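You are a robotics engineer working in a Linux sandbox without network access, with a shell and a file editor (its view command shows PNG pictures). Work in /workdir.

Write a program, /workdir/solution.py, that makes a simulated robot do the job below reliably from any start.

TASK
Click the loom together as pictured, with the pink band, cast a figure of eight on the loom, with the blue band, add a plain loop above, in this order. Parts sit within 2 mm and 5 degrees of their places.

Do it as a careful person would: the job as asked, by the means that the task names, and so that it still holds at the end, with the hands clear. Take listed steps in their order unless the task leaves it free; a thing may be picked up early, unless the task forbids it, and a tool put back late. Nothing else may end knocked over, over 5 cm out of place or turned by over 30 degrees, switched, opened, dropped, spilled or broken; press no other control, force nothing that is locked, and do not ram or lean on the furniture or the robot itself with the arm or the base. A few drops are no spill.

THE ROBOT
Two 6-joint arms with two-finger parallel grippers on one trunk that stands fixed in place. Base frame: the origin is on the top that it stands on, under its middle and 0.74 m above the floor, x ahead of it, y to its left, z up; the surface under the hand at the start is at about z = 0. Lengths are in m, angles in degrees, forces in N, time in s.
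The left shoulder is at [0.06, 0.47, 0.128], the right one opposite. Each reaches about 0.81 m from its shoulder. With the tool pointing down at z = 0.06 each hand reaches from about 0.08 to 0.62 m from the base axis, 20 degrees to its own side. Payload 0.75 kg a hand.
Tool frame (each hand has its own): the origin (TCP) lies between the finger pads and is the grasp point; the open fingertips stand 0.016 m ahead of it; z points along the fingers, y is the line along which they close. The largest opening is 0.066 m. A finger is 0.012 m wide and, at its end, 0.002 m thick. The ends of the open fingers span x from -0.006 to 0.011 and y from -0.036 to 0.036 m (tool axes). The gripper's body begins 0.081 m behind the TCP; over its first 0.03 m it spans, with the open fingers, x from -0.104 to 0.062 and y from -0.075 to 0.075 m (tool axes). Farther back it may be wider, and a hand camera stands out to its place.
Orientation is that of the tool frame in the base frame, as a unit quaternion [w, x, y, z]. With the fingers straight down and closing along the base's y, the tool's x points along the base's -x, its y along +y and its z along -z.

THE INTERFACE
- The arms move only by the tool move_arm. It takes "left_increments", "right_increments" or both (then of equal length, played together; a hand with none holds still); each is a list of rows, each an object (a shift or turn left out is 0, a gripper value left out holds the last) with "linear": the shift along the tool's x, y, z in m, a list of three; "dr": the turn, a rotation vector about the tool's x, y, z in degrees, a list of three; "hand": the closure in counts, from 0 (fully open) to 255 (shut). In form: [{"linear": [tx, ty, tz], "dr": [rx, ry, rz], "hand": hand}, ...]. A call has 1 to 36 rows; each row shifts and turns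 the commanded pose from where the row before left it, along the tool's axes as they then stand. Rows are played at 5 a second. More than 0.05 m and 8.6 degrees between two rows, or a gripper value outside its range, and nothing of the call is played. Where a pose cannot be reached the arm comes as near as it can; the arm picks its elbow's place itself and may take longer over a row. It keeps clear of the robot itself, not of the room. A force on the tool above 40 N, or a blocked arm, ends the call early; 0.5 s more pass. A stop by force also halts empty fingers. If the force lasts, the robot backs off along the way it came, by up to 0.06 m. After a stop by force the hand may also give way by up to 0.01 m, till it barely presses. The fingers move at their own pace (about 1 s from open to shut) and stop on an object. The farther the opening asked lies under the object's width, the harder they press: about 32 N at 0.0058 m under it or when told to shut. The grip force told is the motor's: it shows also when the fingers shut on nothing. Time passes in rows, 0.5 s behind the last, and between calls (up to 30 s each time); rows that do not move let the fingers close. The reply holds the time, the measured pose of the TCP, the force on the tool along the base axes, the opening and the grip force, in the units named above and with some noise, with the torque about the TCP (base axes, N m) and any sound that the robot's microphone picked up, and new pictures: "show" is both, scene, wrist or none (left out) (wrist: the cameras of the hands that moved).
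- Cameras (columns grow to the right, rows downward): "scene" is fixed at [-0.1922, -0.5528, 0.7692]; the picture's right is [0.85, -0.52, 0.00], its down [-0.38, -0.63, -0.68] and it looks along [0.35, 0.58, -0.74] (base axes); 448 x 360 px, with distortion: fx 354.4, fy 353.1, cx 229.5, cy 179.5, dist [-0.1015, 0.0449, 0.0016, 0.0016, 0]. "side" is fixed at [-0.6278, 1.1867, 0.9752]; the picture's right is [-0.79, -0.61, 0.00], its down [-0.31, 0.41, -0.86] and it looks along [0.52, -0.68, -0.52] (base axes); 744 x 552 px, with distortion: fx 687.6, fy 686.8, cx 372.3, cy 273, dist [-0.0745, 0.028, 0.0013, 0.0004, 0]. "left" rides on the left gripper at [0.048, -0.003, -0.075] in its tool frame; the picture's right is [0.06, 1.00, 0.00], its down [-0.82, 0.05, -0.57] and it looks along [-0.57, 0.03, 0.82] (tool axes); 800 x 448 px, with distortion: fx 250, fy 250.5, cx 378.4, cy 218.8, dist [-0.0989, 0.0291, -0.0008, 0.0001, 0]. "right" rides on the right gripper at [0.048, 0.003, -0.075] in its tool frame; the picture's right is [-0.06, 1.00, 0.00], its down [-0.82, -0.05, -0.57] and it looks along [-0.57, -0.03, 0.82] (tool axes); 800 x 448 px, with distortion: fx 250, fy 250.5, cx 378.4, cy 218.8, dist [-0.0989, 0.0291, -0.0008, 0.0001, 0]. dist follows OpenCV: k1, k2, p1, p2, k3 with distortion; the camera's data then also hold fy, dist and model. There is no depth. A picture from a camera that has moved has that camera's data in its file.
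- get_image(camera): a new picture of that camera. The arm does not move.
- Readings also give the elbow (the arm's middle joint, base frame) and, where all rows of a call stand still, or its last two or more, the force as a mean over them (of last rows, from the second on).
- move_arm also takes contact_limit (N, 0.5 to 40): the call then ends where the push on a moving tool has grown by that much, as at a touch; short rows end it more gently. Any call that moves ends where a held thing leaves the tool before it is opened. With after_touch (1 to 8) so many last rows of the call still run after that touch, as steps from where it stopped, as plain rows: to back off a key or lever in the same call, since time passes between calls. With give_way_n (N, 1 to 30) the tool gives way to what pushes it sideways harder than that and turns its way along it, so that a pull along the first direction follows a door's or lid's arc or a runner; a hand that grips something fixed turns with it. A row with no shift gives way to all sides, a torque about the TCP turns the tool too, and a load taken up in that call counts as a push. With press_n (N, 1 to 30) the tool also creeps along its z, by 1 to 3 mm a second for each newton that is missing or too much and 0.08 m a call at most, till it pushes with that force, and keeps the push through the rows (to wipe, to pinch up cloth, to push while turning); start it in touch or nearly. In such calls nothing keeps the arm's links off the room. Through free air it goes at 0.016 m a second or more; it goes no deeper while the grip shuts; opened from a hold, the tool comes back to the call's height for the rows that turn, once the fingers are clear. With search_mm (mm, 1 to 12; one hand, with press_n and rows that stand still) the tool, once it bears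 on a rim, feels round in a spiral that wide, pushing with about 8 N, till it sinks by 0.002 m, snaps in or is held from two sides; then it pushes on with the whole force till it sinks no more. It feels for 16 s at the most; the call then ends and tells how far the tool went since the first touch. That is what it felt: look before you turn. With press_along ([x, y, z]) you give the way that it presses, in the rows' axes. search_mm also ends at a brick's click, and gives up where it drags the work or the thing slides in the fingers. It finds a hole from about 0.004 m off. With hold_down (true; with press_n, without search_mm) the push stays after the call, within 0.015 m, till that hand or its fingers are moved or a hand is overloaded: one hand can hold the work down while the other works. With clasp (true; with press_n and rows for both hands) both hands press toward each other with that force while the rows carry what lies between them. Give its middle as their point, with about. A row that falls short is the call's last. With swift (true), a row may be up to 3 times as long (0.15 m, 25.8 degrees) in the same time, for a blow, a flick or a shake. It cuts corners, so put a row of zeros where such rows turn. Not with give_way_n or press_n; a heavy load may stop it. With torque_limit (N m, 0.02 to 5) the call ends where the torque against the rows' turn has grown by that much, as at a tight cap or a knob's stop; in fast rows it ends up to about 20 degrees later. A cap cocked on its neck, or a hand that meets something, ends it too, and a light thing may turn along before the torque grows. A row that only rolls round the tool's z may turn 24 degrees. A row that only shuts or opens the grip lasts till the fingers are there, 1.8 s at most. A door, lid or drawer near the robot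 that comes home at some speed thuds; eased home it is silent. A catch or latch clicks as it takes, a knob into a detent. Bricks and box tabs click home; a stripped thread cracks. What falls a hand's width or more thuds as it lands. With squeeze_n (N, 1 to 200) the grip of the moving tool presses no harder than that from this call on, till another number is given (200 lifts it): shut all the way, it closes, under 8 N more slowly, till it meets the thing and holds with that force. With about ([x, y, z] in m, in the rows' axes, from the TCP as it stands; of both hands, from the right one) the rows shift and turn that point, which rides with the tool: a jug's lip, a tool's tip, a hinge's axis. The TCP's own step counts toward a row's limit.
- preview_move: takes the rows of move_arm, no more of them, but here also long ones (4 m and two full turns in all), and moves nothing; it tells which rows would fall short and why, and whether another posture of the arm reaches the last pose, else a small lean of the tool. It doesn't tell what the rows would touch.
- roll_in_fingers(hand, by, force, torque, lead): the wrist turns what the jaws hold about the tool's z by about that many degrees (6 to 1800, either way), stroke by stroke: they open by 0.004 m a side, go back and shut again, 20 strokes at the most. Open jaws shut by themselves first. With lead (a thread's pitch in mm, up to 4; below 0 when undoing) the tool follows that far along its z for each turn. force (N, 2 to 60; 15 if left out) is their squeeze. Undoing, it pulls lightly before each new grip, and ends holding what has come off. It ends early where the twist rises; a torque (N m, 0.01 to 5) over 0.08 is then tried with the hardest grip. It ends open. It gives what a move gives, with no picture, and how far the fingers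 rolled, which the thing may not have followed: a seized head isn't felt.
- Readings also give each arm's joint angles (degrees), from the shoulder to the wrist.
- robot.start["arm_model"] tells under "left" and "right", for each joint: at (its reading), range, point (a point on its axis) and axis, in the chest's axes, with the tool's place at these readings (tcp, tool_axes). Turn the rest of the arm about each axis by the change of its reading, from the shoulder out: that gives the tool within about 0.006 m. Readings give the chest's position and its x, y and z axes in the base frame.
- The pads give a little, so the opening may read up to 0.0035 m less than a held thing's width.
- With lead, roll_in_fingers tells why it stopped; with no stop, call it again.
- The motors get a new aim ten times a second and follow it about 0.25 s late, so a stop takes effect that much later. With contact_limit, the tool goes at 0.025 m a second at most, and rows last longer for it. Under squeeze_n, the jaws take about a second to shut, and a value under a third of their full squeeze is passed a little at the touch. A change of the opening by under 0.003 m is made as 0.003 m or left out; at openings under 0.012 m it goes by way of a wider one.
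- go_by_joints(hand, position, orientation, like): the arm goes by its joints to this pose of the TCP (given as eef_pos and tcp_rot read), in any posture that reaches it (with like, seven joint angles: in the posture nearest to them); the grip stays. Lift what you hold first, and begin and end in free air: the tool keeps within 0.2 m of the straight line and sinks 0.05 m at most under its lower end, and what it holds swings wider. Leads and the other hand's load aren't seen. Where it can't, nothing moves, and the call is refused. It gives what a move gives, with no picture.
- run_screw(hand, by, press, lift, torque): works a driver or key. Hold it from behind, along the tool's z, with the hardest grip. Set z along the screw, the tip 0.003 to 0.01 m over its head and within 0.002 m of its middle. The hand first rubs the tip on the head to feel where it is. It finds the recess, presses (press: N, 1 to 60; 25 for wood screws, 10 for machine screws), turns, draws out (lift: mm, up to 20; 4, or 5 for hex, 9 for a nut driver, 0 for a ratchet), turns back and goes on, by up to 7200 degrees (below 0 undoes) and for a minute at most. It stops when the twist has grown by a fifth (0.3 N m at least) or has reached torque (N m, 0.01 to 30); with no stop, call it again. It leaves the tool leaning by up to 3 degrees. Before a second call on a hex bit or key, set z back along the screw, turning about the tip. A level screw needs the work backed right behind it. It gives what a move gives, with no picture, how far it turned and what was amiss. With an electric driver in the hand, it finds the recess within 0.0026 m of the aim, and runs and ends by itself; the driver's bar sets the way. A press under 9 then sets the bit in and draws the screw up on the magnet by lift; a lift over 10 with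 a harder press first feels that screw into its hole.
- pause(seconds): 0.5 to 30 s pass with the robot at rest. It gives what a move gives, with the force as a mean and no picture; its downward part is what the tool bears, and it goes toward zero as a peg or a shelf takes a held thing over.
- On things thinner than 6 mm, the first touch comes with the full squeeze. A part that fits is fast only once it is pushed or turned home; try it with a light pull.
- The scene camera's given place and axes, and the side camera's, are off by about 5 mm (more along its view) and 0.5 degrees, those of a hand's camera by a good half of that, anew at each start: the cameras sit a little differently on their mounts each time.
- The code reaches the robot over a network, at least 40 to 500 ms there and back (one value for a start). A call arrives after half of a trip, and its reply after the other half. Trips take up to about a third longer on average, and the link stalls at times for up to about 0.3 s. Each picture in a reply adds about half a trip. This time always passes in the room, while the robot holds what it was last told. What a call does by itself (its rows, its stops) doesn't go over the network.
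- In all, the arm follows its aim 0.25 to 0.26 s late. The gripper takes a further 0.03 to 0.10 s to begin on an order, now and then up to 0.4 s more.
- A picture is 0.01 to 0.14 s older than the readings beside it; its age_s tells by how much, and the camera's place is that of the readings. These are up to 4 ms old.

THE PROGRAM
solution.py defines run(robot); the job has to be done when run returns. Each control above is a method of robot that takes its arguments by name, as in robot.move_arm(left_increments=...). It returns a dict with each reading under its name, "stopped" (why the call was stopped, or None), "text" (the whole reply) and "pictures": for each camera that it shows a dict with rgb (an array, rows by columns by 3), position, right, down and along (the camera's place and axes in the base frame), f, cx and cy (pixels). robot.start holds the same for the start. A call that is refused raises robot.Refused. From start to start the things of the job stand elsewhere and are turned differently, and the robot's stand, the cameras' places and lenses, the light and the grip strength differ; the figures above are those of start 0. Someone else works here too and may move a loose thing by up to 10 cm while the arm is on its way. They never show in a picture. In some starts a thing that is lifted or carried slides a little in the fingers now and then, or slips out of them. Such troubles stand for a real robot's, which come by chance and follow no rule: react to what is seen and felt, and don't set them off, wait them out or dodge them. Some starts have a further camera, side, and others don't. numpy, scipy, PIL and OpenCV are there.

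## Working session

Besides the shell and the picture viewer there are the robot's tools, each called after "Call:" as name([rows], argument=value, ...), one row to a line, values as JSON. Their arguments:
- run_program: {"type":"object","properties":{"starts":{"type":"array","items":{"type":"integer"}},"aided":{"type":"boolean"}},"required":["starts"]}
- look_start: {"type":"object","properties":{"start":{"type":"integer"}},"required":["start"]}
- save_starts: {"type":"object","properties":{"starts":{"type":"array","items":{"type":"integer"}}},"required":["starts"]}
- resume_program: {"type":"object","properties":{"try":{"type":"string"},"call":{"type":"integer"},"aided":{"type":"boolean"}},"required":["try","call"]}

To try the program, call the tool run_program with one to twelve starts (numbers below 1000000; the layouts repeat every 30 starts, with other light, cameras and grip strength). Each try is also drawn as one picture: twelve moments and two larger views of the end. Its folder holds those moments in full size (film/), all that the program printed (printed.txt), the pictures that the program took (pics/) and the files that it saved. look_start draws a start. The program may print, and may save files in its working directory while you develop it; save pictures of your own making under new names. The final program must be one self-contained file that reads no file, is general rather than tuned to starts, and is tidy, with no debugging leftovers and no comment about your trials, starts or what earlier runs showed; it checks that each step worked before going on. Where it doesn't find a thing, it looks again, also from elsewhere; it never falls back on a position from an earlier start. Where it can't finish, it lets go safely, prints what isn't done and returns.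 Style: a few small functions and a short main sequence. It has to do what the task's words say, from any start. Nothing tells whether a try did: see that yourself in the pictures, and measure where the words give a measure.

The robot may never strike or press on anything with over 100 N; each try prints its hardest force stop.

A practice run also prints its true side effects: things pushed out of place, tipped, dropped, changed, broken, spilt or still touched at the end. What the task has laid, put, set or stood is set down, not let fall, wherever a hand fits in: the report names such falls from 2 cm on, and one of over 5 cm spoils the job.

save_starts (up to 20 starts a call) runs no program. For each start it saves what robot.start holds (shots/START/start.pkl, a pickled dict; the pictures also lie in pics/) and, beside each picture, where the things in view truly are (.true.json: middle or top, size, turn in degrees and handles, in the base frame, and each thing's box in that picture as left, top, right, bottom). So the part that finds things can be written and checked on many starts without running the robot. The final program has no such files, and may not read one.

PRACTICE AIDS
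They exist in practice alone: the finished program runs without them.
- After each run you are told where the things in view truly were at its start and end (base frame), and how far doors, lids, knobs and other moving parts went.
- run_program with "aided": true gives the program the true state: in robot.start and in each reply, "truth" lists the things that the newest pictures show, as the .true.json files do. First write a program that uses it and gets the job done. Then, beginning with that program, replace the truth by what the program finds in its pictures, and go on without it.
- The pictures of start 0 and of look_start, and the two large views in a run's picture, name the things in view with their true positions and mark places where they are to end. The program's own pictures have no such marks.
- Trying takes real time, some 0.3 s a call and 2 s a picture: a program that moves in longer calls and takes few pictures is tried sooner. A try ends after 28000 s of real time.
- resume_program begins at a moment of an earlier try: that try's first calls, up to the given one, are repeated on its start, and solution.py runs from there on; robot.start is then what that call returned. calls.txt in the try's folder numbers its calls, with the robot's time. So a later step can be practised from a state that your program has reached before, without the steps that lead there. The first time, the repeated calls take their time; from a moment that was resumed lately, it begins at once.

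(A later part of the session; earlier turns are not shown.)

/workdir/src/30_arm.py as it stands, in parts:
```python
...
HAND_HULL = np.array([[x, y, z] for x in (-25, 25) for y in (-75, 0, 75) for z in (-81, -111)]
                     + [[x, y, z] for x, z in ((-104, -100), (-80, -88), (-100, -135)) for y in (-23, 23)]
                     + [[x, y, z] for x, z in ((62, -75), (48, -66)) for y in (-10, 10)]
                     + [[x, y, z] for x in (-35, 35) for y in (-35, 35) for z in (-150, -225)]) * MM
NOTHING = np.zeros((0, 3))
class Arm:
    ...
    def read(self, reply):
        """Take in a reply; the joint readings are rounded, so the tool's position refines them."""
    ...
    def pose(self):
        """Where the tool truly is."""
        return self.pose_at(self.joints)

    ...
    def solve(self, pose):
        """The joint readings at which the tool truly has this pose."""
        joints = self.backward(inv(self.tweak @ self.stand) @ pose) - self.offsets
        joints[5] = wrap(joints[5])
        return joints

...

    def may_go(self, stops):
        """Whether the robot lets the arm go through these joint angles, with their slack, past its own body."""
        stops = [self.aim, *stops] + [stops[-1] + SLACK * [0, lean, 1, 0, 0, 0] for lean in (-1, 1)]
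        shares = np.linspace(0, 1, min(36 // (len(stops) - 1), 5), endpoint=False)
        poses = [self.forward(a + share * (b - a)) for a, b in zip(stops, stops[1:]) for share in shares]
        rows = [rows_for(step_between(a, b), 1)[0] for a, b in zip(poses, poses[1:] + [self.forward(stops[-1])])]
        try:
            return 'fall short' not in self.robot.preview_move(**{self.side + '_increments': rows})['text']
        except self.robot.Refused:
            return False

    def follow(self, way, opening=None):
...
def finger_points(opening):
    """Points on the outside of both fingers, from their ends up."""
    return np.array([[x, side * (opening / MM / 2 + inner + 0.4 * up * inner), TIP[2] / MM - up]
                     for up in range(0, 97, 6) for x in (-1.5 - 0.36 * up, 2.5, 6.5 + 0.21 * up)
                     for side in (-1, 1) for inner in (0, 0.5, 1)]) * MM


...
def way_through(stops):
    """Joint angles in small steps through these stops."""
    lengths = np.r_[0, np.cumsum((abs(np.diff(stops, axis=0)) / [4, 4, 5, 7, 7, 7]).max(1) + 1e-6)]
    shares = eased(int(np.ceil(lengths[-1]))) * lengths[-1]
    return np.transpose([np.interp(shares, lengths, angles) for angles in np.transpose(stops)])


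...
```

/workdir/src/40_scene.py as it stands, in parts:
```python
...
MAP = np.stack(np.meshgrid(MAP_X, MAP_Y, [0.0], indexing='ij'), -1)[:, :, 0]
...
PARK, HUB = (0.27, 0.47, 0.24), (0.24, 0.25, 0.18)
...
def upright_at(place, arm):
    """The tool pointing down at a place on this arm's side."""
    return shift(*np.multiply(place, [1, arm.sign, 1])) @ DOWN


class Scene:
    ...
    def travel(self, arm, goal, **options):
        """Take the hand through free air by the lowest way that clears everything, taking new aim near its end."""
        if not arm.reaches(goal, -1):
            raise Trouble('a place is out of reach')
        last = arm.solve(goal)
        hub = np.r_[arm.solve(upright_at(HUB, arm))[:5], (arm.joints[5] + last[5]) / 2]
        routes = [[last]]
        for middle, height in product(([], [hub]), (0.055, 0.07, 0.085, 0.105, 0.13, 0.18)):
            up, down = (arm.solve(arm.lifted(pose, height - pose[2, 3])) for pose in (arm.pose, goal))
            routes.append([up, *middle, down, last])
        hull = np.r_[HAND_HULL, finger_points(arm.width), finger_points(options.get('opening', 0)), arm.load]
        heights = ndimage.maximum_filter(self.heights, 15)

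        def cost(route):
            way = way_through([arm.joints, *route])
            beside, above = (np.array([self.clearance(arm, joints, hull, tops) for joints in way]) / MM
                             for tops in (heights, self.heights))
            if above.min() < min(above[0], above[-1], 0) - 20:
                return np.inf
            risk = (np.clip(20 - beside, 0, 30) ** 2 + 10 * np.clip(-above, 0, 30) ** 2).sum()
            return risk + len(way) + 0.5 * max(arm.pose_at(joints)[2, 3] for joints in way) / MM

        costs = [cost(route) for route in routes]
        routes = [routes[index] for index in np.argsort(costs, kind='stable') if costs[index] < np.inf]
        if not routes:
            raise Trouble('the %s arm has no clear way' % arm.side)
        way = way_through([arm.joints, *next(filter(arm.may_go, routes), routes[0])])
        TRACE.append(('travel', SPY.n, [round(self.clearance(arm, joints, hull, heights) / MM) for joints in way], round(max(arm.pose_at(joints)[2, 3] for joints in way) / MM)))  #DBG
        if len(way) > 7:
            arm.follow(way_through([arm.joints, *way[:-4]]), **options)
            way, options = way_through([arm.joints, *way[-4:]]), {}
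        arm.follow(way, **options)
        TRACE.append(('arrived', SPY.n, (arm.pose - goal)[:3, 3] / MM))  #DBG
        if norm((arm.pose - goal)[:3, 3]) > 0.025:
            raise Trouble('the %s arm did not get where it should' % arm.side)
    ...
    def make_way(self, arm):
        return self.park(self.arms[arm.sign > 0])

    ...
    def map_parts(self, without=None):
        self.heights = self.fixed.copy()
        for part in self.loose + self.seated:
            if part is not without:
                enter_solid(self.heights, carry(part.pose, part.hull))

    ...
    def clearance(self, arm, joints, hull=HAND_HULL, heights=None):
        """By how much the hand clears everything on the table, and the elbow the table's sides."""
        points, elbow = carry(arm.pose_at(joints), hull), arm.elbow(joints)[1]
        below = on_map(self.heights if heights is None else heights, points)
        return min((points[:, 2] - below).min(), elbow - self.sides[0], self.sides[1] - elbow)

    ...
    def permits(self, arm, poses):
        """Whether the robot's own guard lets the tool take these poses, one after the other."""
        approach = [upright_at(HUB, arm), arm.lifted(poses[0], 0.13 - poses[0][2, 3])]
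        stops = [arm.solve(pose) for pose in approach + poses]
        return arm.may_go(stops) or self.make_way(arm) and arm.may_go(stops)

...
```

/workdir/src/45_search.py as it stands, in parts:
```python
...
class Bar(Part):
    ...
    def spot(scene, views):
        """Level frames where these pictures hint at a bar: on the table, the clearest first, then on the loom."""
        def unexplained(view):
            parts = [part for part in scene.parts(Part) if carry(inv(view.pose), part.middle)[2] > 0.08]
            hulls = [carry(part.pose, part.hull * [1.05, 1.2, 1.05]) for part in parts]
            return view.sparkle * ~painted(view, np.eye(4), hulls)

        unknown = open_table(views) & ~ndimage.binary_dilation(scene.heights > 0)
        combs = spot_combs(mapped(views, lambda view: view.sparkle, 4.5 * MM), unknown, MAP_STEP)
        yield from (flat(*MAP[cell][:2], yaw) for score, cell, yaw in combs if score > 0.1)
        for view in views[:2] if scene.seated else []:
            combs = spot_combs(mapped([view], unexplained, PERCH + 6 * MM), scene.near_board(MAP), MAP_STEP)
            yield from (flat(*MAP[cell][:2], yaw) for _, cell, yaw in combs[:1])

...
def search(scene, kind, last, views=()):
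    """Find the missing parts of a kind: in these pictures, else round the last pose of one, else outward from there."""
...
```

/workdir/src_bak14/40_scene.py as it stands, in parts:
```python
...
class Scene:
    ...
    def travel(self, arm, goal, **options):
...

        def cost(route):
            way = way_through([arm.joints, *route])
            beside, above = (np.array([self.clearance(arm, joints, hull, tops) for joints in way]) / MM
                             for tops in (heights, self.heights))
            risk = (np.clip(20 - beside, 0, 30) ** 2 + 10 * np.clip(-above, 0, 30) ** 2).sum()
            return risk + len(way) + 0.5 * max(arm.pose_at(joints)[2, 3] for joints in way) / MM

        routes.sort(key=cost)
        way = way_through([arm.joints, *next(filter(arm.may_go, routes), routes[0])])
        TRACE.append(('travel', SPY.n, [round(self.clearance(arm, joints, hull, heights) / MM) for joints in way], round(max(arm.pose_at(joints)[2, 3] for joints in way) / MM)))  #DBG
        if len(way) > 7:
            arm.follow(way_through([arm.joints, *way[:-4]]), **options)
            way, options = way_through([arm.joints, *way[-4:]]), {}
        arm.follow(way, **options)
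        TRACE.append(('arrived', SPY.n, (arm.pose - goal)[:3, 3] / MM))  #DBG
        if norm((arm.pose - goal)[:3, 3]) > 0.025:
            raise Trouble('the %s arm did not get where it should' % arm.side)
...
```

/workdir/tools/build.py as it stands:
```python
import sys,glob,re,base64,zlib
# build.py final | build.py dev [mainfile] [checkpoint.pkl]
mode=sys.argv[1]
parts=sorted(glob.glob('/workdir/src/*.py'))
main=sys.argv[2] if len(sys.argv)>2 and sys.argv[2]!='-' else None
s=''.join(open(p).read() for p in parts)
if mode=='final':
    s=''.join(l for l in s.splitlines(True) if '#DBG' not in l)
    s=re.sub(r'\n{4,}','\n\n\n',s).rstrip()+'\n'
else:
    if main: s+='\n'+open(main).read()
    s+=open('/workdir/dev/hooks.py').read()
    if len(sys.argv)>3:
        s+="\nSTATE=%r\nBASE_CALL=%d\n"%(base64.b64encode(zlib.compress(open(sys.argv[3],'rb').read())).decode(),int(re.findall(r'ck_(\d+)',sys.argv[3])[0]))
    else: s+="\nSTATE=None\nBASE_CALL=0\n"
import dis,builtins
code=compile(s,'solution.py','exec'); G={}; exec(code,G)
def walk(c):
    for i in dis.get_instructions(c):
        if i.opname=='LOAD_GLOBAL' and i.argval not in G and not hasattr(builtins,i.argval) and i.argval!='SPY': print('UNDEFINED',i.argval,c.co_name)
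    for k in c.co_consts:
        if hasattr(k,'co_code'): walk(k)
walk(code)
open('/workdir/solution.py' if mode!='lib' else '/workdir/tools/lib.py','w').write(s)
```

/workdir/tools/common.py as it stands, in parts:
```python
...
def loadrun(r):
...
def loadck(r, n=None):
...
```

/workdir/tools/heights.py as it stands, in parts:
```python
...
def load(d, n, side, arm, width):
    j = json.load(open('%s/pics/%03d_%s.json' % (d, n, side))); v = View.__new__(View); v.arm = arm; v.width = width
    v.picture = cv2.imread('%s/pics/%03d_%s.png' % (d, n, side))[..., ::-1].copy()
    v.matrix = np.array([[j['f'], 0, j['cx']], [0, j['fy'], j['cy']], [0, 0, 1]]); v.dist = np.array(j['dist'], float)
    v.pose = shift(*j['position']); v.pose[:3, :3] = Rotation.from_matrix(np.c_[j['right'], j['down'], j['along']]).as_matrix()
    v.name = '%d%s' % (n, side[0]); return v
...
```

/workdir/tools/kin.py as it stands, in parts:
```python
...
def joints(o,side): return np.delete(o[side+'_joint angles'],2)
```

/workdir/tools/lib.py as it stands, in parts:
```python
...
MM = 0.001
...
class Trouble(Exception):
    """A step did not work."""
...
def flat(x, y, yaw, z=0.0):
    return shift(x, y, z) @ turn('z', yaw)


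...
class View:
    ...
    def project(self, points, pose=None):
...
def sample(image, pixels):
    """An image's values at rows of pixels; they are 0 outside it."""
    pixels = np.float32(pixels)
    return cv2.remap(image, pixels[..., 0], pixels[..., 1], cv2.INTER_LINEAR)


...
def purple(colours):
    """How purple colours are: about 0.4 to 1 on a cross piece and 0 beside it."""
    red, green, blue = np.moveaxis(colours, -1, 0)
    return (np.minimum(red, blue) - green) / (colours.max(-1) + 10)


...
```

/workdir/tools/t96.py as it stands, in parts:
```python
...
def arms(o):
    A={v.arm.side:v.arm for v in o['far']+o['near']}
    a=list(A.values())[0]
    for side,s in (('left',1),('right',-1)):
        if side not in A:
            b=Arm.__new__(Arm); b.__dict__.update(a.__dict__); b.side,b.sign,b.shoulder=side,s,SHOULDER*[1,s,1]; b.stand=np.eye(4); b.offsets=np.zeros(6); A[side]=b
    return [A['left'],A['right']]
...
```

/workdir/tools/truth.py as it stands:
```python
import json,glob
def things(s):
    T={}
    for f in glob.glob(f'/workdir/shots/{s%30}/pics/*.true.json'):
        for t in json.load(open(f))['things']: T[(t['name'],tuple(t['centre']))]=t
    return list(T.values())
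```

```bash
cd /workdir; grep -v -E "push|eased|opened|risen|tweak|heard|landed|in hand|gripped|down |put " runs/087_start167/dbg.txt | cut -c1-200 | head -150
```

```text
calib 25 22 66
 search [array([ 0.14, -0.08])]
  recognise ['r3', 'r4', 'r5', 'r6'] [[0.93, 0.91, 0.87, 0.8], [0.66, 0.7, 0.72, 0.67], [0.69, 0.88, 0.88, 0.81], [0.89, 0.74, 0.73, 0.72]]
  hint [ 219.05 -257.97] -140 (array([ 219.93, -257.05,    4.4 ]), -140, array([0., 0., 1.]))
  recognise ['r5', 'r6'] [[0.96, 0.91], [0.75, 0.74], [0.74, 0.83], [0.83, 0.8]]
  hint [  31.44 -281.89] -163 (array([  31.57, -282.14,    4.4 ]), -163, array([-0.,  0.,  1.]))
  recognise ['r3', 'r4'] [[0.94, 0.85], [0.74, 0.69], [0.76, 0.89], [0.88, 0.78]]
  hint [ 196.19 -378.32] 128 (array([ 196.99, -379.49,    4.4 ]), 128, array([0., 0., 1.]))
  recognise ['l5', 'r5'] [[0.9, 0.83], [0.68, 0.79], [0.87, 0.6], [0.76, 0.6], [0.94, 0.84], [0.0, 0.0], [0.94, 0.84], [0.0, 0.0], [0.94, 0.84], [0.0, 0.0], [0.0, 0.0], [0.0, 0.0], [0.89, 0.63], [0.0,
  recognise ['l15', 'l16'] [[0.87, 0.9], [0.62, 0.84], [0.8, 0.65], [0.62, 0.64], [0.9, 0.9], [0.0, 0.0], [0.9, 0.9], [0.0, 0.0], [0.9, 0.9], [0.0, 0.0], [0.0, 0.0], [0.0, 0.0], [0.91, 0.66], [0.0, 0.
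  hint [71.43 84.17] -176 (array([73.54, 83.05,  4.39]), -176, array([-0.,  0.,  1.]))
 search [array([ 0.14, -0.07])]
  recognise ['l17'] [[0.17], [0.16], [0.13], [0.11], [0.12]] []
  recognise [] [[], [], [], [], []] []
  hint [-114.   86.] 132 None
  recognise ['l18', 'l19'] [[0.3, 0.22], [0.1, 0.1], [0.1, 0.11], [0.05, 0.11], [0.09, 0.14]] []
  hint [274.  40.] 168 (array([277.54,  42.64,   3.98]), 169, array([ 0.  ,  1.  , -0.03]))
  recognise ['l20', 'l21'] [[0.38, 0.15], [0.21, 0.04], [0.07, 0.06], [0.07, 0.29], [0.16, 0.24]] []
  hint [132. 282.] 32 (array([133.42, 281.43,   4.06]), 32, array([ 0.  ,  1.  , -0.03]))
  recognise ['l22', 'l23'] [[0.32, 0.16], [0.14, 0.17], [0.11, 0.22], [0.06, 0.16], [0.06, 0.11]] []
  hint [300. 152.] 80 (array([304.55, 149.38,   3.92]), 78, array([-0.  ,  1.  , -0.03]))
 search [array([ 0.14, -0.07])]
  recognise ['l24', 'l25'] [[0.08, 0.09], [0.03, 0.02], [0.16, 0.13], [0.09, 0.05], [-0.0, 0.01]] []
  hint [234.  32.] -28 None
 search [array([0.2, 0. ])]
  recognise ['l28'] [[0.03], [0.05], [0.1], [0.13], [0.0]] []
  hint [ 60. 356.] 0 None
 search [array([ 0.2, -0.2])]
 search [array([0., 0.])]
  recognise [] [[], [], [], [], []] []
  hint [ -30. -696.] 92 None
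  recognise [] [[], [], [], [], []] []
  hint [-202. -698.] 92 None
  recognise [] [[], [], [], [], []] []
  hint [-240. -684.] 0 None
  recognise [] [[], [], [], [], []] []
  hint [-236. -700.] 32 None
  recognise ['r19'] [[0.05], [0.05], [0.05], [0.03], [0.04]] []
  hint [  48. -360.] -176 None
 search [array([ 0. , -0.2])]
 search [array([0.4, 0. ])]
  recognise ['r23', 'r24'] [[0.15, 0.11], [0.14, 0.13], [0.05, 0.06], [0.14, 0.14], [0.14, 0.13]] []
  hint [ 334. -588.] 80 None
  recognise ['r25', 'r26'] [[0.03, -0.02], [0.04, 0.03], [0.05, 0.0], [0.05, 0.07], [0.02, 0.0]] []
  hint [ 194. -348.] 136 None
  recognise ['r27', 'r28'] [[0.05, 0.07], [0.13, 0.08], [0.1, 0.07], [0.06, 0.17], [0.02, 0.12]] []
  hint [ 176. -394.] -116 None
  recognise ['r29'] [[0.05], [0.11], [0.07], [0.04], [0.03]] []
  hint [ 164. -468.] -88 None
  recognise ['r30', 'r31'] [[0.01, 0.05], [0.07, 0.11], [0.1, 0.07], [0.02, 0.02], [0.07, 0.08]] []
  hint [  66. -262.] 16 None
 search [array([0.2, 0.2])]
 search [array([ 0.4, -0.2])]
  recognise ['r34', 'r35'] [[0.1, 0.06], [0.15, 0.15], [0.14, 0.12], [0.16, 0.13], [0.15, 0.07]] []
  hint [ 364. -564.] -68 None
 search [array([0. , 0.2])]
 search [array([ 0.2, -0.4])]
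 search [array([ 0. , -0.4])]
 search [array([0.4, 0.2])]
  recognise ['r39'] [[0.04], [0.04], [0.03], [0.01], [0.01]] []
  hint [-162.  -78.] -128 None
  recognise ['r40', 'r41'] [[0.02, 0.03], [0.03, 0.04], [0.05, 0.03], [0.02, 0.0], [0.03, 0.01]] []
  hint [ -78. -150.] 32 None
  recognise ['r42', 'r43'] [[-0.0, -0.01], [0.07, -0.01], [0.02, -0.01], [-0.0, 0.0], [0.03, 0.01]] []
  hint [ 226. -238.] 44 None
  recognise ['r44'] [[0.05], [0.04], [0.06], [0.02], [0.02]] []
  hint [  94. -622.] 76 None
  recognise ['r45', 'r46'] [[0.09, 0.06], [0.02, 0.02], [0.07, 0.05], [0.04, -0.03], [0.15, 0.04]] []
  hint [  8. -70.] -136 None
 search [array([ 0.4, -0.4])]
  recognise [] [[], [], [], [], []] []
  hint [-178.  358.] 124 None
  recognise [] [[], [], [], [], []] []
  hint [-184.  542.] 116 None
  recognise ['l38'] [[0.07], [0.06], [0.12], [0.05], [0.02]] []
  hint [154. 564.] 104 None
  recognise ['l39', 'l40'] [[0.05, 0.06], [0.05, 0.06], [0.05, 0.06], [0.02, 0.03], [0.0, 0.03]] []
  hint [-80. 218.] 132 None
  recognise [] [[], [], [], [], []] []
  hint [130. 574.] -52 None
 search [array([0.2, 0.4])]
 search [array([0. , 0.4])]
  recognise ['l44'] [[0.09], [0.11], [0.12], [0.04], [0.06]] []
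  hint [176. 564.] 80 None
  recognise ['l45'] [[0.03], [0.03], [0.06], [0.04], [0.0]] []
  hint [228. 606.] 4 None
  recognise ['l46'] [[0.03], [0.09], [0.07], [0.01], [0.01]] []
  hint [356. 212.] 92 None
 search [array([0.4, 0.4])]
found [('c', array([ 219.93, -257.05,    4.4 ])), ('c', array([  31.57, -282.14,    4.4 ])), ('c', array([ 196.99, -379.49,    4.4 ])), ('c', array([73.54, 83.05,  4.39])), ('p', array([277.54,  42.64
  ck before cross piece 1 562
cross piece 1 right [ 219.93 -257.05] -> [136.51   9.08] -0.0 tilt 0.0 J3 135.0 564
  located r49 0 None
  across [('r50', 0.0), ('r51', 0.0)] []
TROUBLE 581 a cross piece was not where it had been 0.0661 [ 178.82 -236.94   61.79] 
  ck trouble 581
 search [array([ 0.22, -0.26])]
  recognise ['r52', 'r53'] [[0.8, 0.89], [0.59, 0.85], [0.76, 0.73], [0.6, 0.73]]
  hint [ 145.62 -267.01] 50 (array([ 145.48, -263.98,    4.4 ]), 44, array([ 0., -0.,  1.]))
cross piece 1 right [  31.57 -282.14] -> [136.51   9.08] -0.0 tilt 0.0 J3 150.0 594
  located r54 208 [-0.42 -0.32 -0.   -0.    0.    0.31]
  seated True r56 221 [-0.16  0.25  0.65 -0.45  0.96 -0.58]
  ck before cross piece 2 628
cross piece 1 right [ 196.99 -379.49] -> [136.49 -50.92] -0.0 tilt 0.0 J3 154.0 630
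  located r57 256 [-0.4   0.09 -0.   -0.    0.    1.  ]
  seated True r59 225 [-0.24  0.36  0.59 -0.37  1.13 -0.56]
  ck before cross piece 3 666
cross piece 1 right [73.54 83.05] -> [ 136.47 -110.92] -0.0 tilt 0.0 J3 55.0 668
  located r60 199 [ 0.22  1.08 -0.01 -0.    0.    0.4 ]
  seated True r62 222 [ 0.03  0.44  0.07 -0.83  1.    0.28]
  ck before cross piece 4 711
cross piece 1 right [ 145.48 -263.98] -> [ 136.46 -170.92] -0.0 tilt 0.0 J3 143.0 713
  located r63 259 [-0.67 -0.8  -0.    0.    0.   -1.44]
  seated True r65 217 [-0.06  0.48  0.37 -0.48  1.29 -0.15]
  ck before peg bar 1 748
peg bar 2 left [275.31  31.36] -> [208.   4.] -90.0 tilt 42.0 J3 115.0 779
  located l49 0.125 None
  across [('l50', 0.288), ('l51', 0.138)] [array([ 0.71, -0.01,  0.05])]
peg bar 1 right [206.14   4.89] -> [153.2  -20.93] -90.0 tilt 0.0 J3 77.0 829
  located r66 0.257 [ 2.28 -0.79  0.   -0.01 -0.01 -1.02]
  gap 0.38 47
  seated True r68 0.255 [ 0.55 -0.25 -1.35 -0.07  0.11 -0.4 ]
  ck before peg bar 2 865
peg bar 2 left [127.25 291.13] -> [208. -28.] -90.0 tilt 42.0 J3 120.0 887
  located l53 0.198 [-0.05 -0.   -1.07 -0.    0.06  0.  ]
peg bar 1 right [207.24 -27.51] -> [ 153.16 -140.93] -90.0 tilt 0.0 J3 87.0 920
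  located r69 0.255 [ 2.55 -1.35 -0.01  0.    0.   -0.65]
  gap 0.51 45
  seated True r71 0.254 [-0.11 -0.05 -1.31  0.47 -0.12 -0.48]
  ck before peg bar 3 960
peg bar 3 left [293.29 151.68] -> [196.5  52. ] 90.0 tilt 0.0 J3 105.0 973
  located l55 0.257 [ 0.18 -0.   -0.01  0.    0.97  0.  ]
peg bar 2 left [198.23  52.87] -> [208.  68.] -60.0 tilt 47.0 J3 67.0 1011
  located l57 0.586 [-0.02 -0.   -0.81 -0.    0.3   0.  ]
peg bar 1 right [206.95  69.24] -> [119.8  -20.92] -90.0 tilt 0.0 J3 51.0 1046
  located r72 0.221 [ 2.71  0.05  0.   -0.    0.   -0.52]
  gap 0.43 48
  gap 0.49 46
  seated True r75 0.238 [ 0.27  0.06 -1.28 -0.2  -0.25  0.23]
  ck before peg bar 4 1086
NO PLAN []
  ck no plan 1086
 search [array([ 0.14, -0.07])]
  recognise ['l59', 'l60'] [[0.43, 0.19], [0.29, 0.15], [0.14, 0.05], [0.05, 0.12], [0.1, 0.1]] []
  hint [-108.   90.] 136 (array([-114.88,   87.22,    4.34]), 135, array([-0.  ,  1.  , -0.03]))
```

```bash
cd /workdir; tail -8 runs/087_start167/dbg.txt | cut -c1-250; python - <<'E'
import pickle,numpy as np
L=pickle.load(open('runs/087_start167/log.pkl','rb'))
for i,c in enumerate(L['calls']):
    if i>1098:
        k=[x for x in c[1] if 'incr' in x][0]
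        print(i+1,c[0],k,len(c[1][k]), c[2].get(k.split('_')[0]+'_joint angles') if c[0]=='move_arm' else c[2]['text'][:150].replace('\n',' | '))
E
grep -n "peg bar 2 left \[-123" -B2 -A6 runs/086_start167/dbg.txt | cut -c1-200
```

```text
  tweak 69 [-0.28  0.07  0.54]
  seated True r75 0.238 [ 0.27  0.06 -1.28 -0.2  -0.25  0.23]
  ck before peg bar 4 1086
NO PLAN []
  ck no plan 1086
 search [array([ 0.14, -0.07])]
  recognise ['l59', 'l60'] [[0.43, 0.19], [0.29, 0.15], [0.14, 0.05], [0.05, 0.12], [0.1, 0.1]] []
  hint [-108.   90.] 136 (array([-114.88,   87.22,    4.34]), 135, array([-0.  ,  1.  , -0.03]))
1100 move_arm right_increments 7 [0.8, -28.1, 0.0, 114.1, -0.7, 94.6, 2.1]
1101 preview_move left_increments 25 every row is in reach
1102 preview_move left_increments 15 every row is in reach
1103 move_arm left_increments 29 [102.0, -3.4, 0.0, 125.4, 16.6, 48.7, -52.8]
1104 move_arm left_increments 7 [115.1, -0.6, 0.0, 126.3, 19.9, 42.3, -60.5]
1105 move_arm left_increments 1 [115.1, -0.6, 0.0, 126.3, 19.9, 42.3, -60.5]
1106 preview_move left_increments 25 left hand would fall short: row 9, 10, 11, 12, 13, 14, 15, 16, 17, 18, 19, 20, 21, 22, 23, 24, 25 (row 9: the arm would meet the robot's body; short b
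1107 preview_move left_increments 25 left hand would fall short: row 9, 10, 11, 12, 13, 14, 15, 16, 17, 18, 19, 20, 21, 22, 23, 24, 25 (row 9: the arm would meet the robot's body; short b
1108 preview_move left_increments 25 every row is in reach
1109 preview_move left_increments 15 every row is in reach
1110 move_arm left_increments 14 [120.8, 12.2, 0.0, 98.8, 3.2, 66.7, -136.7]
1111 move_arm left_increments 7 [122.6, 15.6, 0.0, 90.7, -1.5, 73.5, -158.8]
1112 move_arm left_increments 1 [122.6, 15.6, 0.0, 90.6, -1.5, 73.5, -158.8]
1113 preview_move right_increments 30 every row is in reach
1114 preview_move left_increments 30 left hand would fall short: row 2, 3, 4 (row 2: the arm would meet the robot's body; short by 0.071 m and 39.0 degrees; another posture of the arm rea
1115 preview_move left_increments 30 left hand would fall short: row 2, 3, 4 (row 2: the arm would meet the robot's body; short by 0.071 m and 39.0 degrees; another posture of the arm rea
1116 preview_move left_increments 30 left hand would fall short: row 2, 3, 4 (row 2: the arm would meet the robot's body; short by 0.071 m and 39.0 degrees; another posture of the arm rea
1117 preview_move left_increments 30 left hand would fall short: row 2, 3, 4 (row 2: the arm would meet the robot's body; short by 0.071 m and 39.0 degrees; another posture of the arm rea
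1118 preview_move left_increments 30 left hand would fall short: row 2, 3, 4 (row 2: the arm would meet the robot's body; short by 0.071 m and 39.0 degrees; another posture of the arm rea
1119 preview_move left_increments 30 left hand would fall short: row 2, 3, 4 (row 2: the arm would meet the robot's body; short by 0.071 m and 39.0 degrees; another posture of the arm rea
1120 preview_move left_increments 30 left hand would fall short: row 2, 3, 4 (row 2: the arm would meet the robot's body; short by 0.071 m and 39.0 degrees; another posture of the arm rea
1121 preview_move left_increments 30 left hand would fall short: row 2, 3, 4, 9, 10, 11, 12, 13, 14, 15, 16, 17, 18, 19, 20, 21, 22, 23, 24, 25, 26, 27, 28, 29, 30 (row 2: the arm would m
1122 preview_move left_increments 30 left hand would fall short: row 2, 3, 4 (row 2: the arm would meet the robot's body; short by 0.071 m and 39.0 degrees; another posture of the arm rea
1123 preview_move left_increments 30 left hand would fall short: row 2, 3, 4, 9, 10, 11, 12, 13, 14, 15, 16, 17, 18, 19, 20, 21, 22, 23, 24, 25, 26, 27, 28, 29, 30 (row 2: the arm would m
1124 preview_move right_increments 30 every row is in reach
1125 preview_move left_increments 30 left hand would fall short: row 2, 3, 4 (row 2: the arm would meet the robot's body; short by 0.071 m and 39.0 degrees; another posture of the arm rea
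1126 preview_move left_increments 30 left hand would fall short: row 2, 3, 4 (row 2: the arm would meet the robot's body; short by 0.071 m and 39.0 degrees; another posture of the arm rea
1127 preview_move left_increments 30 left hand would fall short: row 2, 3, 4 (row 2: the arm would meet the robot's body; short by 0.071 m and 39.0 degrees; another posture of the arm rea
1128 preview_move left_increments 30 left hand would fall short: row 2, 3, 4 (row 2: the arm would meet the robot's body; short by 0.071 m and 39.0 degrees; another posture of the arm rea
1129 preview_move left_increments 30 left hand would fall short: row 2, 3, 4 (row 2: the arm would meet the robot's body; short by 0.071 m and 39.0 degrees; another posture of the arm rea
1130 preview_move left_increments 30 left hand would fall short: row 2, 3, 4 (row 2: the arm would meet the robot's body; short by 0.071 m and 39.0 degrees; another posture of the arm rea
1131 preview_move left_increments 30 left hand would fall short: row 2, 3, 4 (row 2: the arm would meet the robot's body; short by 0.071 m and 39.0 degrees; another posture of the arm rea
1132 preview_move left_increments 30 left hand would fall short: row 2, 3, 4, 9, 10, 11, 12, 13, 14, 15, 16, 17, 18, 19, 20, 21, 22, 23, 24, 25, 26, 27, 28, 29, 30 (row 2: the arm would m
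1133 preview_move left_increments 30 left hand would fall short: row 2, 3, 4 (row 2: the arm would meet the robot's body; short by 0.071 m and 39.0 degrees; another posture of the arm rea
1134 preview_move left_increments 30 left hand would fall short: row 2, 3, 4, 9, 10, 11, 12, 13, 14, 15, 16, 17, 18, 19, 20, 21, 22, 23, 24, 25, 26, 27, 28, 29, 30 (row 2: the arm would m
1135 preview_move right_increments 30 every row is in reach
1136 preview_move left_increments 30 left hand would fall short: row 2, 3, 4 (row 2: the arm would meet the robot's body; short by 0.071 m and 39.0 degrees; another posture of the arm rea
1137 preview_move left_increments 30 left hand would fall short: row 2, 3, 4 (row 2: the arm would meet the robot's body; short by 0.071 m and 39.0 degrees; another posture of the arm rea
1138 preview_move left_increments 30 left hand would fall short: row 2, 3, 4 (row 2: the arm would meet the robot's body; short by 0.071 m and 39.0 degrees; another posture of the arm rea
1139 preview_move left_increments 30 left hand would fall short: row 2, 3, 4 (row 2: the arm would meet the robot's body; short by 0.071 m and 39.0 degrees; another posture of the arm rea
1140 preview_move left_increments 30 left hand would fall short: row 2, 3, 4 (row 2: the arm would meet the robot's body; short by 0.071 m and 39.0 degrees; another posture of the arm rea
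1141 preview_move left_increments 30 left hand would fall short: row 2, 3, 4 (row 2: the arm would meet the robot's body; short by 0.071 m and 39.0 degrees; another posture of the arm rea
1142 preview_move left_increments 30 left hand would fall short: row 2, 3, 4 (row 2: the arm would meet the robot's body; short by 0.071 m and 39.0 degrees; another posture of the arm rea
1143 preview_move left_increments 30 left hand would fall short: row 2, 3, 4, 9, 10, 11, 12, 13, 14, 15, 16, 17, 18, 19, 20, 21, 22, 23, 24, 25, 26, 27, 28, 29, 30 (row 2: the arm would m
1144 preview_move left_increments 30 left hand would fall short: row 2, 3, 4 (row 2: the arm would meet the robot's body; short by 0.071 m and 39.0 degrees; another posture of the arm rea
1145 preview_move left_increments 30 left hand would fall short: row 2, 3, 4, 9, 10, 11, 12, 13, 14, 15, 16, 17, 18, 19, 20, 21, 22, 23, 24, 25, 26, 27, 28, 29, 30 (row 2: the arm would m
307-  recognise ['l76'] [[0.44], [0.19], [0.17], [0.11], [0.09]] []
308-  hint [-114.   88.] 136 (array([-115.2 ,   86.46,    4.17]), 135, array([-0.  ,  1.  , -0.03]))
309:peg bar 2 left [-123.36   78.37] -> [  48. -140.] 120.0 tilt 47.0 J3 138.0 1238
310-  located l77 0.481 [-0.02  0.01  1.58 -0.   -0.19  0.  ]
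311-  down 7 [ 0.94 -0.07  0.27] [-0.09  0.28 -0.42] [1.1 1.5 1.3]
312-  gripped 0.0241 [-0.2  -0.32 -0.88  0.15  0.09 -0.14] [-0.29 -1.09 -0.47]
313-  in hand l78 0.535 [-0.51  0.35 -0.93 -0.36  0.36 -0.43] 0.0241
314-  put [ 0.19  0.76 -0.21 -0.89 -0.06 -0.7 ] [-1.   3.5  4.4]
315-  opened [ 0.4  -0.46  0.1 ] [-0.23  0.78  0.14]
```

```bash
cd /workdir; python - <<'E'
import pickle,re,collections,glob
S=collections.Counter()
for f in glob.glob('runs/08[67]_start16[1579]/log.pkl'):
    for c in pickle.load(open(f,'rb'))['calls']:
        if c[0]=='preview_move': S[re.sub(r'(#, )+','#, ',re.sub(r'[\d.]+','#',c[2]['text']))[:230]]+=1
for k,v in S.most_common(): print(v,k)
def sub(f,a,b):
    s=open(f).read(); assert s.count(a)==1,(f,a,s.count(a)); open(f,'w').write(s.replace(a,b))
sub('src/40_scene.py','''            if above.min() < min(above[0], above[-1], 0) - 20:
                return np.inf
''','')
sub('src/40_scene.py','''        costs = [cost(route) for route in routes]
        routes = [routes[index] for index in np.argsort(costs, kind='stable') if costs[index] < np.inf]
        if not routes:
            raise Trouble('the %s arm has no clear way' % arm.side)
''','''        routes.sort(key=cost)
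''')
sub('src/40_scene.py','''        routes = [[last]]
        for middle, height in product(([], [hub]), (0.055''','''        routes, drawn_in = [[last]], [np.r_[joints[0], hub[1:5], joints[5]] for joints in (arm.joints, last)]
        for middle, height in product(([], [hub], drawn_in), (0.055''')
sub('src/30_arm.py','''    def may_go(self, stops):
        """Whether the robot lets the arm go through these joint angles, with their slack, past its own body."""
''','''    def may_go(self, stops, from_first=False):
        """Whether the robot lets the arm go through these joint angles, with their slack, past its own body."""
''')
sub('src/30_arm.py','''            return 'fall short' not in self.robot.preview_move(**{self.side + '_increments': rows})['text']
        except self.robot.Refused:
            return False
''','''            text = self.robot.preview_move(**{self.side + '_increments': rows})['text']
        except self.robot.Refused:
            return False
        last_short = re.search(r'(\\d+) \\(row', text)
        return 'fall short' not in text or bool(from_first and last_short and int(last_short[1]) < len(shares))
''')
sub('src/40_scene.py','''return arm.may_go(stops) or self.make_way(arm) and arm.may_go(stops)''','''return arm.may_go(stops, from_first=True) or self.make_way(arm) and arm.may_go(stops, from_first=True)''')
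sub('src/45_search.py','''        yield from (flat(*MAP[cell][:2], yaw) for score, cell, yaw in combs if score > 0.1)
''','''        yield from (flat(*MAP[cell][:2], yaw) for score, cell, yaw in combs
                    if score > 0.1 and any(norm(view.pose[:3, 3] - MAP[cell]) < 0.42 for view in views))
''')
E
python tools/build.py lib; cat > tools/t113.py <<'E'
from common import *
from truth import things
log,V=loadrun('087_start167')
cams=[v.pose[:3,3] for v in list(V.values())[:12]]
print(np.round(cams,2))
print('farthest bar from nearest survey camera',np.sort([min(norm(np.array(t['centre'])-c) for c in cams) for s in range(30) for t in things(s) if t['name']=='peg bar'])[-6:])
for n in ('l26','l27','r21','r22','l29','r17','r18'):
    if n in V: print(n,V[n].pose[:3,3])
tr=[t for t in log['trace'] if t[0]=='travel']
print('min clearance before call 581',sorted((min(t[2]),t[1]) for t in tr if t[1]<565)[:8])
sc=loadck('087_start167',1086); arm=sc.arms[0]; arm.joints=np.array([122.6,15.6,90.6,-1.5,73.5,-158.8]); arm.width=0.066; arm.load=NOTHING; sc.map_parts()
last=arm.solve(upright_at(PARK,arm)); hub=np.r_[arm.solve(upright_at(HUB, arm))[:5], (arm.joints[5] + last[5]) / 2]
hull=np.r_[HAND_HULL,finger_points(0.066)]
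di=[np.r_[j[0],hub[1:5],j[5]] for j in (arm.joints,last)]
for r in ([last],[hub,last],[*di,last]):
    print([round(sc.clearance(arm,j,hull)/MM) for j in way_through([arm.joints,*r])])
E
cd tools; python t113.py; cd ..;  grep -n "not where it had" -B4 -A4 runs/087_start165/dbg.txt | cut -c1-200; grep -A2 "tilt 0.0" runs/087_start16[15]/dbg.txt | grep -A2 "peg bar [23]" | cut -c1-160
```

```text
2644 every row is in reach
71 left hand would fall short: row #, # (row #: the arm would meet the robot's body; short by # m and # degrees; another posture of the arm reaches the last pose)
37 right hand would fall short: row #, # (row #: the arm would meet the robot's body; short by # m and # degrees; another posture of the arm reaches the last pose)
21 left hand would fall short: row #, # (row #: the arm would meet the robot's body; short by # m and # degrees; no clear posture reaches the last pose from here; it does with the tool turned by [-#, #] degrees about the base axes)
19 right hand would fall short: row #, # (row #: the arm would meet the robot's body; short by # m and # degrees; no clear posture reaches the last pose from here; it does with the tool turned by [-#, #] degrees about the base axes)
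16 right hand would fall short: row #, # (row #: the arm would meet the other arm; short by # m and # degrees; no clear posture reaches the last pose from here; it does with the tool turned by [#, #] degrees about the base axes)
12 left hand would fall short: row #, # (row #: the arm would meet the other arm; short by # m and # degrees; another posture of the arm reaches the last pose)
11 right hand would fall short: row #, # (row #: the arm would meet the other arm; short by # m and # degrees; no clear posture reaches the last pose from here; it does with the tool turned by [#, -#, #] degrees about the base axes)
7 right hand would fall short: row #, # (row #: the arm would meet the other arm; short by # m and # degrees; another posture of the arm reaches the last pose)
6 left hand would fall short: row #, # (row #: the arm would meet the other arm; short by # m and # degrees; no clear posture reaches the last pose from here; it does with the tool turned by [#, -#, #] degrees about the base axes)
5 right hand would fall short: row #, # (row #: the arm would meet the robot's body; short by # m and # degrees; no clear posture reaches the last pose from here; it does with the tool turned by [#, #] degrees about the base axes)
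4 right hand would fall short: row #, # (row #: the arm would meet the robot's body; short by # m and # degrees; no clear posture reaches the last pose from here; it does with the tool turned by [-#, -#, #] degrees about the base ax
4 left hand would fall short: row #, # (row #: the arm would meet the other arm; short by # m and # degrees; no clear posture reaches the last pose from here; it does with the tool turned by [#, -#, -#] degrees about the base axes)
3 right hand would fall short: row #, # (row #: the arm would meet the other arm; short by # m and # degrees; no clear posture reaches the last pose from here)
3 left hand would fall short: row #, # (row #: the arm would meet the other arm; short by # m and # degrees; no clear posture reaches the last pose from here; it does with the tool turned by [-#, #] degrees about the base axes)
2 right hand would fall short: row #, # (row #: the arm would meet the other arm; short by # m and # degrees; no clear posture reaches the last pose from here; it does with the tool turned by [-#, #] degrees about the base axes)
2 left hand would fall short: row # (row #: the arm would meet the robot's body; short by # m and # degrees; no clear posture reaches the last pose from here; it does with the tool turned by [-#, #] degrees about the base axes)
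2 right hand would fall short: row #, # (row #: the arm would meet the other arm; short by # m and # degrees; no clear posture reaches the last pose from here; it does with the tool turned by [#, -#] degrees about the base axes)
2 right hand would fall short: row #, # (row #: the arm would meet the robot's body; short by # m and # degrees; no clear posture reaches the last pose from here)
2 right hand would fall short: row #, # (row #: the arm would meet the robot's body; short by # m and # degrees; no clear posture reaches the last pose from here; it does with the tool turned by [-#, -#] degrees about the base axes)
2 left hand would fall short: row #, # (row #: the arm would meet the robot's body; short by # m and # degrees; no clear posture reaches the last pose from here; it does with the tool turned by [-#, -#] degrees about the base axes)
1 left hand would fall short: row #, # (row #: the arm would meet the other arm; short by # m and # degrees; no clear posture reaches the last pose from here; it does with the tool turned by [-#, -#, -#] degrees about the base axes)
1 left hand would fall short: row #, # (row #: the arm would meet the other arm; short by # m and # degrees; no clear posture reaches the last pose from here)
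1 right hand would fall short: row # (row #: the arm would meet the other arm; short by # m and # degrees; another posture of the arm reaches the last pose)
1 left hand would fall short: row #, # (row #: the arm would meet the robot's body; short by # m and # degrees; no clear posture reaches the last pose from here; it does with the tool turned by [-#, -#, #] degrees about the base axe
1 left hand would fall short: row #, # (row #: the arm would meet the robot's body; short by # m and # degrees; no clear posture reaches the last pose from here)
1 right hand would fall short: row #, # (row #: the arm would meet the robot's body; short by # m and # degrees; no clear posture reaches the last pose from here; it does with the tool turned by [#, -#, #] degrees about the base axe
1 left hand would fall short: row #, # (row #: the arm would meet the other arm; short by # m and # degrees; no clear posture reaches the last pose from here; it does with the tool turned by [#, #] degrees about the base axes)
[[ 0.24  0.4   0.27]
 [ 0.24  0.14  0.27]
 [ 0.19  0.3   0.28]
 [ 0.16  0.13  0.28]
 [ 0.03  0.2   0.28]
 [-0.06  0.22  0.29]
 [ 0.23 -0.4   0.27]
 [ 0.23 -0.14  0.27]
 [ 0.19 -0.3   0.29]
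 [ 0.15 -0.14  0.29]
 [ 0.03 -0.2   0.29]
 [-0.06 -0.22  0.29]]
farthest bar from nearest survey camera [0.32 0.33 0.33 0.34 0.34 0.35]
l26 [ 0.2  -0.1   0.28]
l27 [0.2  0.18 0.18]
r21 [-0.07 -0.04  0.25]
r22 [ 0.33 -0.15  0.25]
l29 [ 0.07 -0.16  0.18]
r17 [ 0.2  -0.38  0.18]
r18 [ 0.2  -0.02  0.18]
min clearance before call 581 [(-856, 280), (-853, 285), (-846, 508), (-837, 539), (-825, 374), (-822, 467), (-821, 301), (-821, 462)]
[104, 111, -792, -786, -781, -787, -794, 73, 120, 156, 156, 149, 142, 136, 129, 124, 118, 114, 110, 107, 104, 103, 103, 103, 105, 107, 111, 115, 121, 127, 135, 143, 148]
[104, 109, 114, -791, -786, -776, -778, 81, 132, 143, 146, 139, 132, 124, 118, 112, 106, 101, 97, 95, 95, 95, 96, 98, 100, 104, 108, 114, 120, 127, 135, 143, 148]
[108, 120, 130, 140, 142, 125, 109, 92, 90, 88, 86, 85, 83, 82, 82, 82, 82, 82, 83, 83, 85, 86, 88, 90, 93, 95, 98, 101, 104, 108, 112, 116, 120, 124, 128, 133, 137, 136, 136, 149, 149, 148, 148, 148]
219-  ck before peg bar 4 887
220-peg bar 3 left [ 29.63 177.19] -> [100.5 -12. ] 90.0 tilt 0.0 J3 126.0 902
221-  located l47 0.001 None
222-  across [('l48', 0.004), ('l49', 0.012)] []
223:TROUBLE 916 a peg bar was not where it had been 0.066 [ 66.07 205.34 109.17] 
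224-  ck trouble 916
225- search [array([0.03, 0.18])]
226-  recognise ['l52', 'l53'] [[0.36, 0.19], [0.16, 0.15], [-0.0, 0.1], [0.05, 0.21], [0.14, 0.17]] []
227-  hint [  0. 246.] -12 (array([ -0.22, 241.56,   3.95]), -12, array([-0.  ,  1.  , -0.03]))
runs/087_start161/dbg.txt:peg bar 3 left [ 35.64 132.57] -> [100.5 -60. ] 90.0 tilt 0.0 J3 116.0 681
runs/087_start161/dbg.txt-  located l35 0.328 [-0.47 -0.   -0.63 -0.    0.48  0.  ]
runs/087_start161/dbg.txt-  down 5 [ 0.33  1.16 -0.04] [-0.08  0.12  0.09] [0.2 1.5 0.3]
--
runs/087_start165/dbg.txt:peg bar 3 left [138.29 -61.41] -> [100.5  20. ] 90.0 tilt 0.0 J3 64.0 712
runs/087_start165/dbg.txt-  located l36 0.241 [-1.06 -0.01  0.46  0.    0.41  0.01]
runs/087_start165/dbg.txt-  down 3 [0.08 0.47 0.37] [ 0.84 -0.15  0.09] [ 0.  -0.3 -0.1]
--
runs/087_start165/dbg.txt:peg bar 3 left [ 29.63 177.19] -> [100.5 -12. ] 90.0 tilt 0.0 J3 126.0 902
runs/087_start165/dbg.txt-  located l47 0.001 None
runs/087_start165/dbg.txt-  across [('l48', 0.004), ('l49', 0.012)] []
```

```bash
cd /workdir; cat > tools/t114.py <<'E'
from common import *
log,V=loadrun('087_start167')
for n,v in V.items():
    if n[0]=='r' and 17<=int(n[1:])<=51:
        out=[]
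        for p in ([0.2199,-0.257,0.005],[0.1455,-0.264,0.005]):
            uv=v.project(np.array([p])); ok=sample(v.free,uv)[0]>0.9
            out.append(round(float(sample(np.float32(purple(v.rgb)),uv)[0]),2) if ok else '-')
        print(n,v.call,out,end=' | ')
E
cd tools; python t114.py; cd ..; awk 'length>120' src/*.py | grep -v DBG; rm -rf src_bak15; cp -r src src_bak15; python tools/build.py dev -
```

```text
r17 243 [0.41, -0.07] | r18 248 [0.5, -0.08] | r19 271 [0.51, -0.07] | r20 278 ['-', -0.07] | r21 283 [0.51, -0.09] | r22 288 ['-', '-'] | r23 304 ['-', '-'] | r24 310 ['-', '-'] | r25 315 ['-', '-'] | r26 320 ['-', -0.06] | r27 325 ['-', -0.08] | r28 330 ['-', -0.06] | r29 335 [0.3, '-'] | r30 340 [0.5, -0.07] | r31 345 [0.54, -0.08] | r32 367 ['-', '-'] | r33 372 [0.48, -0.08] | r34 377 ['-', '-'] | r35 383 ['-', '-'] | r36 406 ['-', '-'] | r37 411 [0.57, -0.08] | r38 417 [0.5, -0.08] | r39 453 ['-', '-'] | r40 458 ['-', '-'] | r41 465 [0.48, -0.08] | r42 471 [0.09, -0.07] | r43 476 [-0.08, '-'] | r44 481 ['-', '-'] | r45 487 [-0.08, 0.5] | r46 493 ['-', '-'] | r47 498 [-0.06, 0.28] | r48 503 ['-', '-'] | r49 571 [-0.09, '-'] | r50 576 [-0.07, 0.5] | r51 581 [-0.1, 0.54] | /workdir/tools/t114.py:8: DeprecationWarning: Conversion of an array with ndim > 0 to a scalar is deprecated, and will error in future. Ensure you extract a single element from your array before performing this operation. (Deprecated NumPy 1.25.)
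  out.append(round(float(sample(np.float32(purple(v.rgb)),uv)[0]),2) if ok else '-')
```

Call:
run_program(starts=[167,197,193])

```text
start 167: the program ran to its end; ended at 1552 s after 1085 calls; force stops 0; side effects: none; picture: runs/088_start167/film.png
truly, at the start (base frame, m): cross piece middle [0.071, 0.085, 0.005], turned 94.0 degrees; cross piece middle [0.219, -0.256, 0.005], turned -50.0 degrees; cross piece middle [0.031, -0.282, 0.005], turned -73.0 degrees; cross piece middle [0.196, -0.378, 0.005], turned -141.0 degrees; peg bar middle [0.132, 0.283, 0.004], turned 33.0 degrees; peg bar middle [-0.116, 0.087, 0.004], turned 135.0 degrees; peg bar middle [0.302, 0.151, 0.004], turned 79.0 degrees; peg bar middle [0.274, 0.042, 0.004], turned 169.0 degrees; pink band middle [0.245, -0.054, 0.015]; loom board middle [0.135, -0.08, 0.009], turned -90.0 degrees; blue band middle [0.245, -0.106, 0.015]; leaflet middle [0.453, 0.086, 0.133], turned -92.0 degrees; cast-on chart middle [0.399, -0.3, 0.089], turned -90.0 degrees
truly, at the end (base frame, m): cross piece middle [0.135, -0.17, 0.019], turned 90.0 degrees; cross piece middle [0.135, 0.01, 0.019], turned -89.0 degrees; cross piece middle [0.135, -0.05, 0.019], turned -90.0 degrees; cross piece middle [0.135, -0.11, 0.019], turned -90.0 degrees; peg bar middle [0.118, -0.02, 0.026], turned -90.0 degrees; peg bar middle [0.152, -0.02, 0.026], turned -90.0 degrees; peg bar middle [0.118, -0.14, 0.026], turned -90.0 degrees; peg bar middle [0.152, -0.14, 0.026], turned -90.0 degrees; pink band middle [0.152, -0.181, 0.026]; loom board middle [0.135, -0.08, 0.009], turned -90.0 degrees; blue band middle [0.152, -0.18, 0.029]; cast-on chart middle [0.399, -0.3, 0.089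], turned -90.0 degrees; notebook middle [0.435, -0.64, 0.007], turned -82.0 degrees
TROUBLE 347 a cross piece was missed w=0.0261
TROUBLE 799 a peg bar was missed w=0.0342
cpu 83 calls 1085 t 1551

start 197: the program ran to its end; ended at 1396 s after 988 calls; force stops 0; side effects: none; picture: runs/088_start197/film.png
truly, at the start (base frame, m): cross piece middle [0.071, 0.085, 0.005], turned 94.0 degrees; cross piece middle [0.219, -0.256, 0.005], turned -50.0 degrees; cross piece middle [0.031, -0.282, 0.005], turned -73.0 degrees; cross piece middle [0.196, -0.378, 0.005], turned -141.0 degrees; peg bar middle [0.132, 0.283, 0.004], turned 33.0 degrees; peg bar middle [-0.116, 0.087, 0.004], turned 135.0 degrees; peg bar middle [0.302, 0.151, 0.004], turned 79.0 degrees; peg bar middle [0.274, 0.042, 0.004], turned 169.0 degrees; pink band middle [0.245, -0.054, 0.015]; loom board middle [0.135, -0.08, 0.009], turned -90.0 degrees; blue band middle [0.245, -0.106, 0.015]; leaflet middle [0.453, 0.086, 0.133], turned -92.0 degrees; cast-on chart middle [0.399, -0.3, 0.089], turned -90.0 degrees
truly, at the end (base frame, m): cross piece middle [0.135, -0.17, 0.019], turned 90.0 degrees; cross piece middle [0.135, 0.01, 0.019], turned -90.0 degrees; cross piece middle [0.135, -0.11, 0.019], turned -90.0 degrees; cross piece middle [0.135, -0.05, 0.019], turned -91.0 degrees; peg bar middle [0.152, -0.14, 0.026], turned -90.0 degrees; peg bar middle [0.152, -0.02, 0.026], turned -90.0 degrees; peg bar middle [0.118, -0.14, 0.026], turned -90.0 degrees; peg bar middle [0.118, -0.02, 0.026], turned -90.0 degrees; pink band middle [0.152, -0.181, 0.024]; loom board middle [0.135, -0.08, 0.009], turned -90.0 degrees; blue band middle [0.152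, -0.18, 0.03]; cast-on chart middle [0.399, -0.3, 0.089], turned -90.0 degrees; notebook middle [0.435, -0.64, 0.007], turned -82.0 degrees; leaflet middle [0.453, 0.086, 0.133], turned -92.0 degrees
cpu 67 calls 988 t 1396

start 193: the program ran to its end; ended at 1575 s after 1116 calls; force stops 0; side effects: none; picture: runs/088_start193/film.png
truly, at the start (base frame, m): cross piece middle [0.098, -0.197, 0.005], turned -50.0 degrees; cross piece middle [0.19, 0.066, 0.005], turned 174.0 degrees; cross piece middle [0.373, -0.351, 0.005], turned -33.0 degrees; cross piece middle [0.341, -0.185, 0.005], turned -127.0 degrees; peg bar middle [0.179, 0.199, 0.004], turned -136.0 degrees; peg bar middle [0.23, 0.351, 0.004], turned -117.0 degrees; peg bar middle [0.367, 0.341, 0.004], turned 164.0 degrees; peg bar middle [0.442, 0.188, 0.004], turned 51.0 degrees; loom board middle [0.285, 0.02, 0.009], turned -90.0 degrees; cast-on chart middle [0.549, -0.2, 0.089], turned -90.0 degrees; leaflet middle [0.616, 0.239, 0.133], turned -92.0 degrees
truly, at the end (base frame, m): cross piece middle [0.285, 0.05, 0.019], turned -90.0 degrees; cross piece middle [0.285, 0.11, 0.019], turned 89.0 degrees; cross piece middle [0.285, -0.07, 0.019], turned -90.0 degrees; cross piece middle [0.285, -0.01, 0.019], turned -90.0 degrees; peg bar middle [0.302, 0.08, 0.026], turned -90.0 degrees; peg bar middle [0.268, 0.08, 0.026], turned -90.0 degrees; peg bar middle [0.302, -0.04, 0.026], turned -90.0 degrees; peg bar middle [0.268, -0.04, 0.026], turned -90.0 degrees; pink band middle [0.302, -0.081, 0.024]; loom board middle [0.285, 0.02, 0.009], turned -90.0 degrees; blue band middle [0.302, -0.08, 0.03]; notebook middle [0.585, -0.54, 0.007], turned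 -82.0 degrees; cast-on chart middle [0.549, -0.2, 0.089], turned -90.0 degrees; leaflet middle [0.616, 0.239, 0.133], turned -92.0 degrees
TROUBLE 210 the left arm was stopped (stopped in row 6 (left hand): the held thing left the tool; the commanded pose is now the measured one) w=0.0000
TROUBLE 451 a peg bar was not where it had been w=0.0657
cpu 91 calls 1116 t 1575
```

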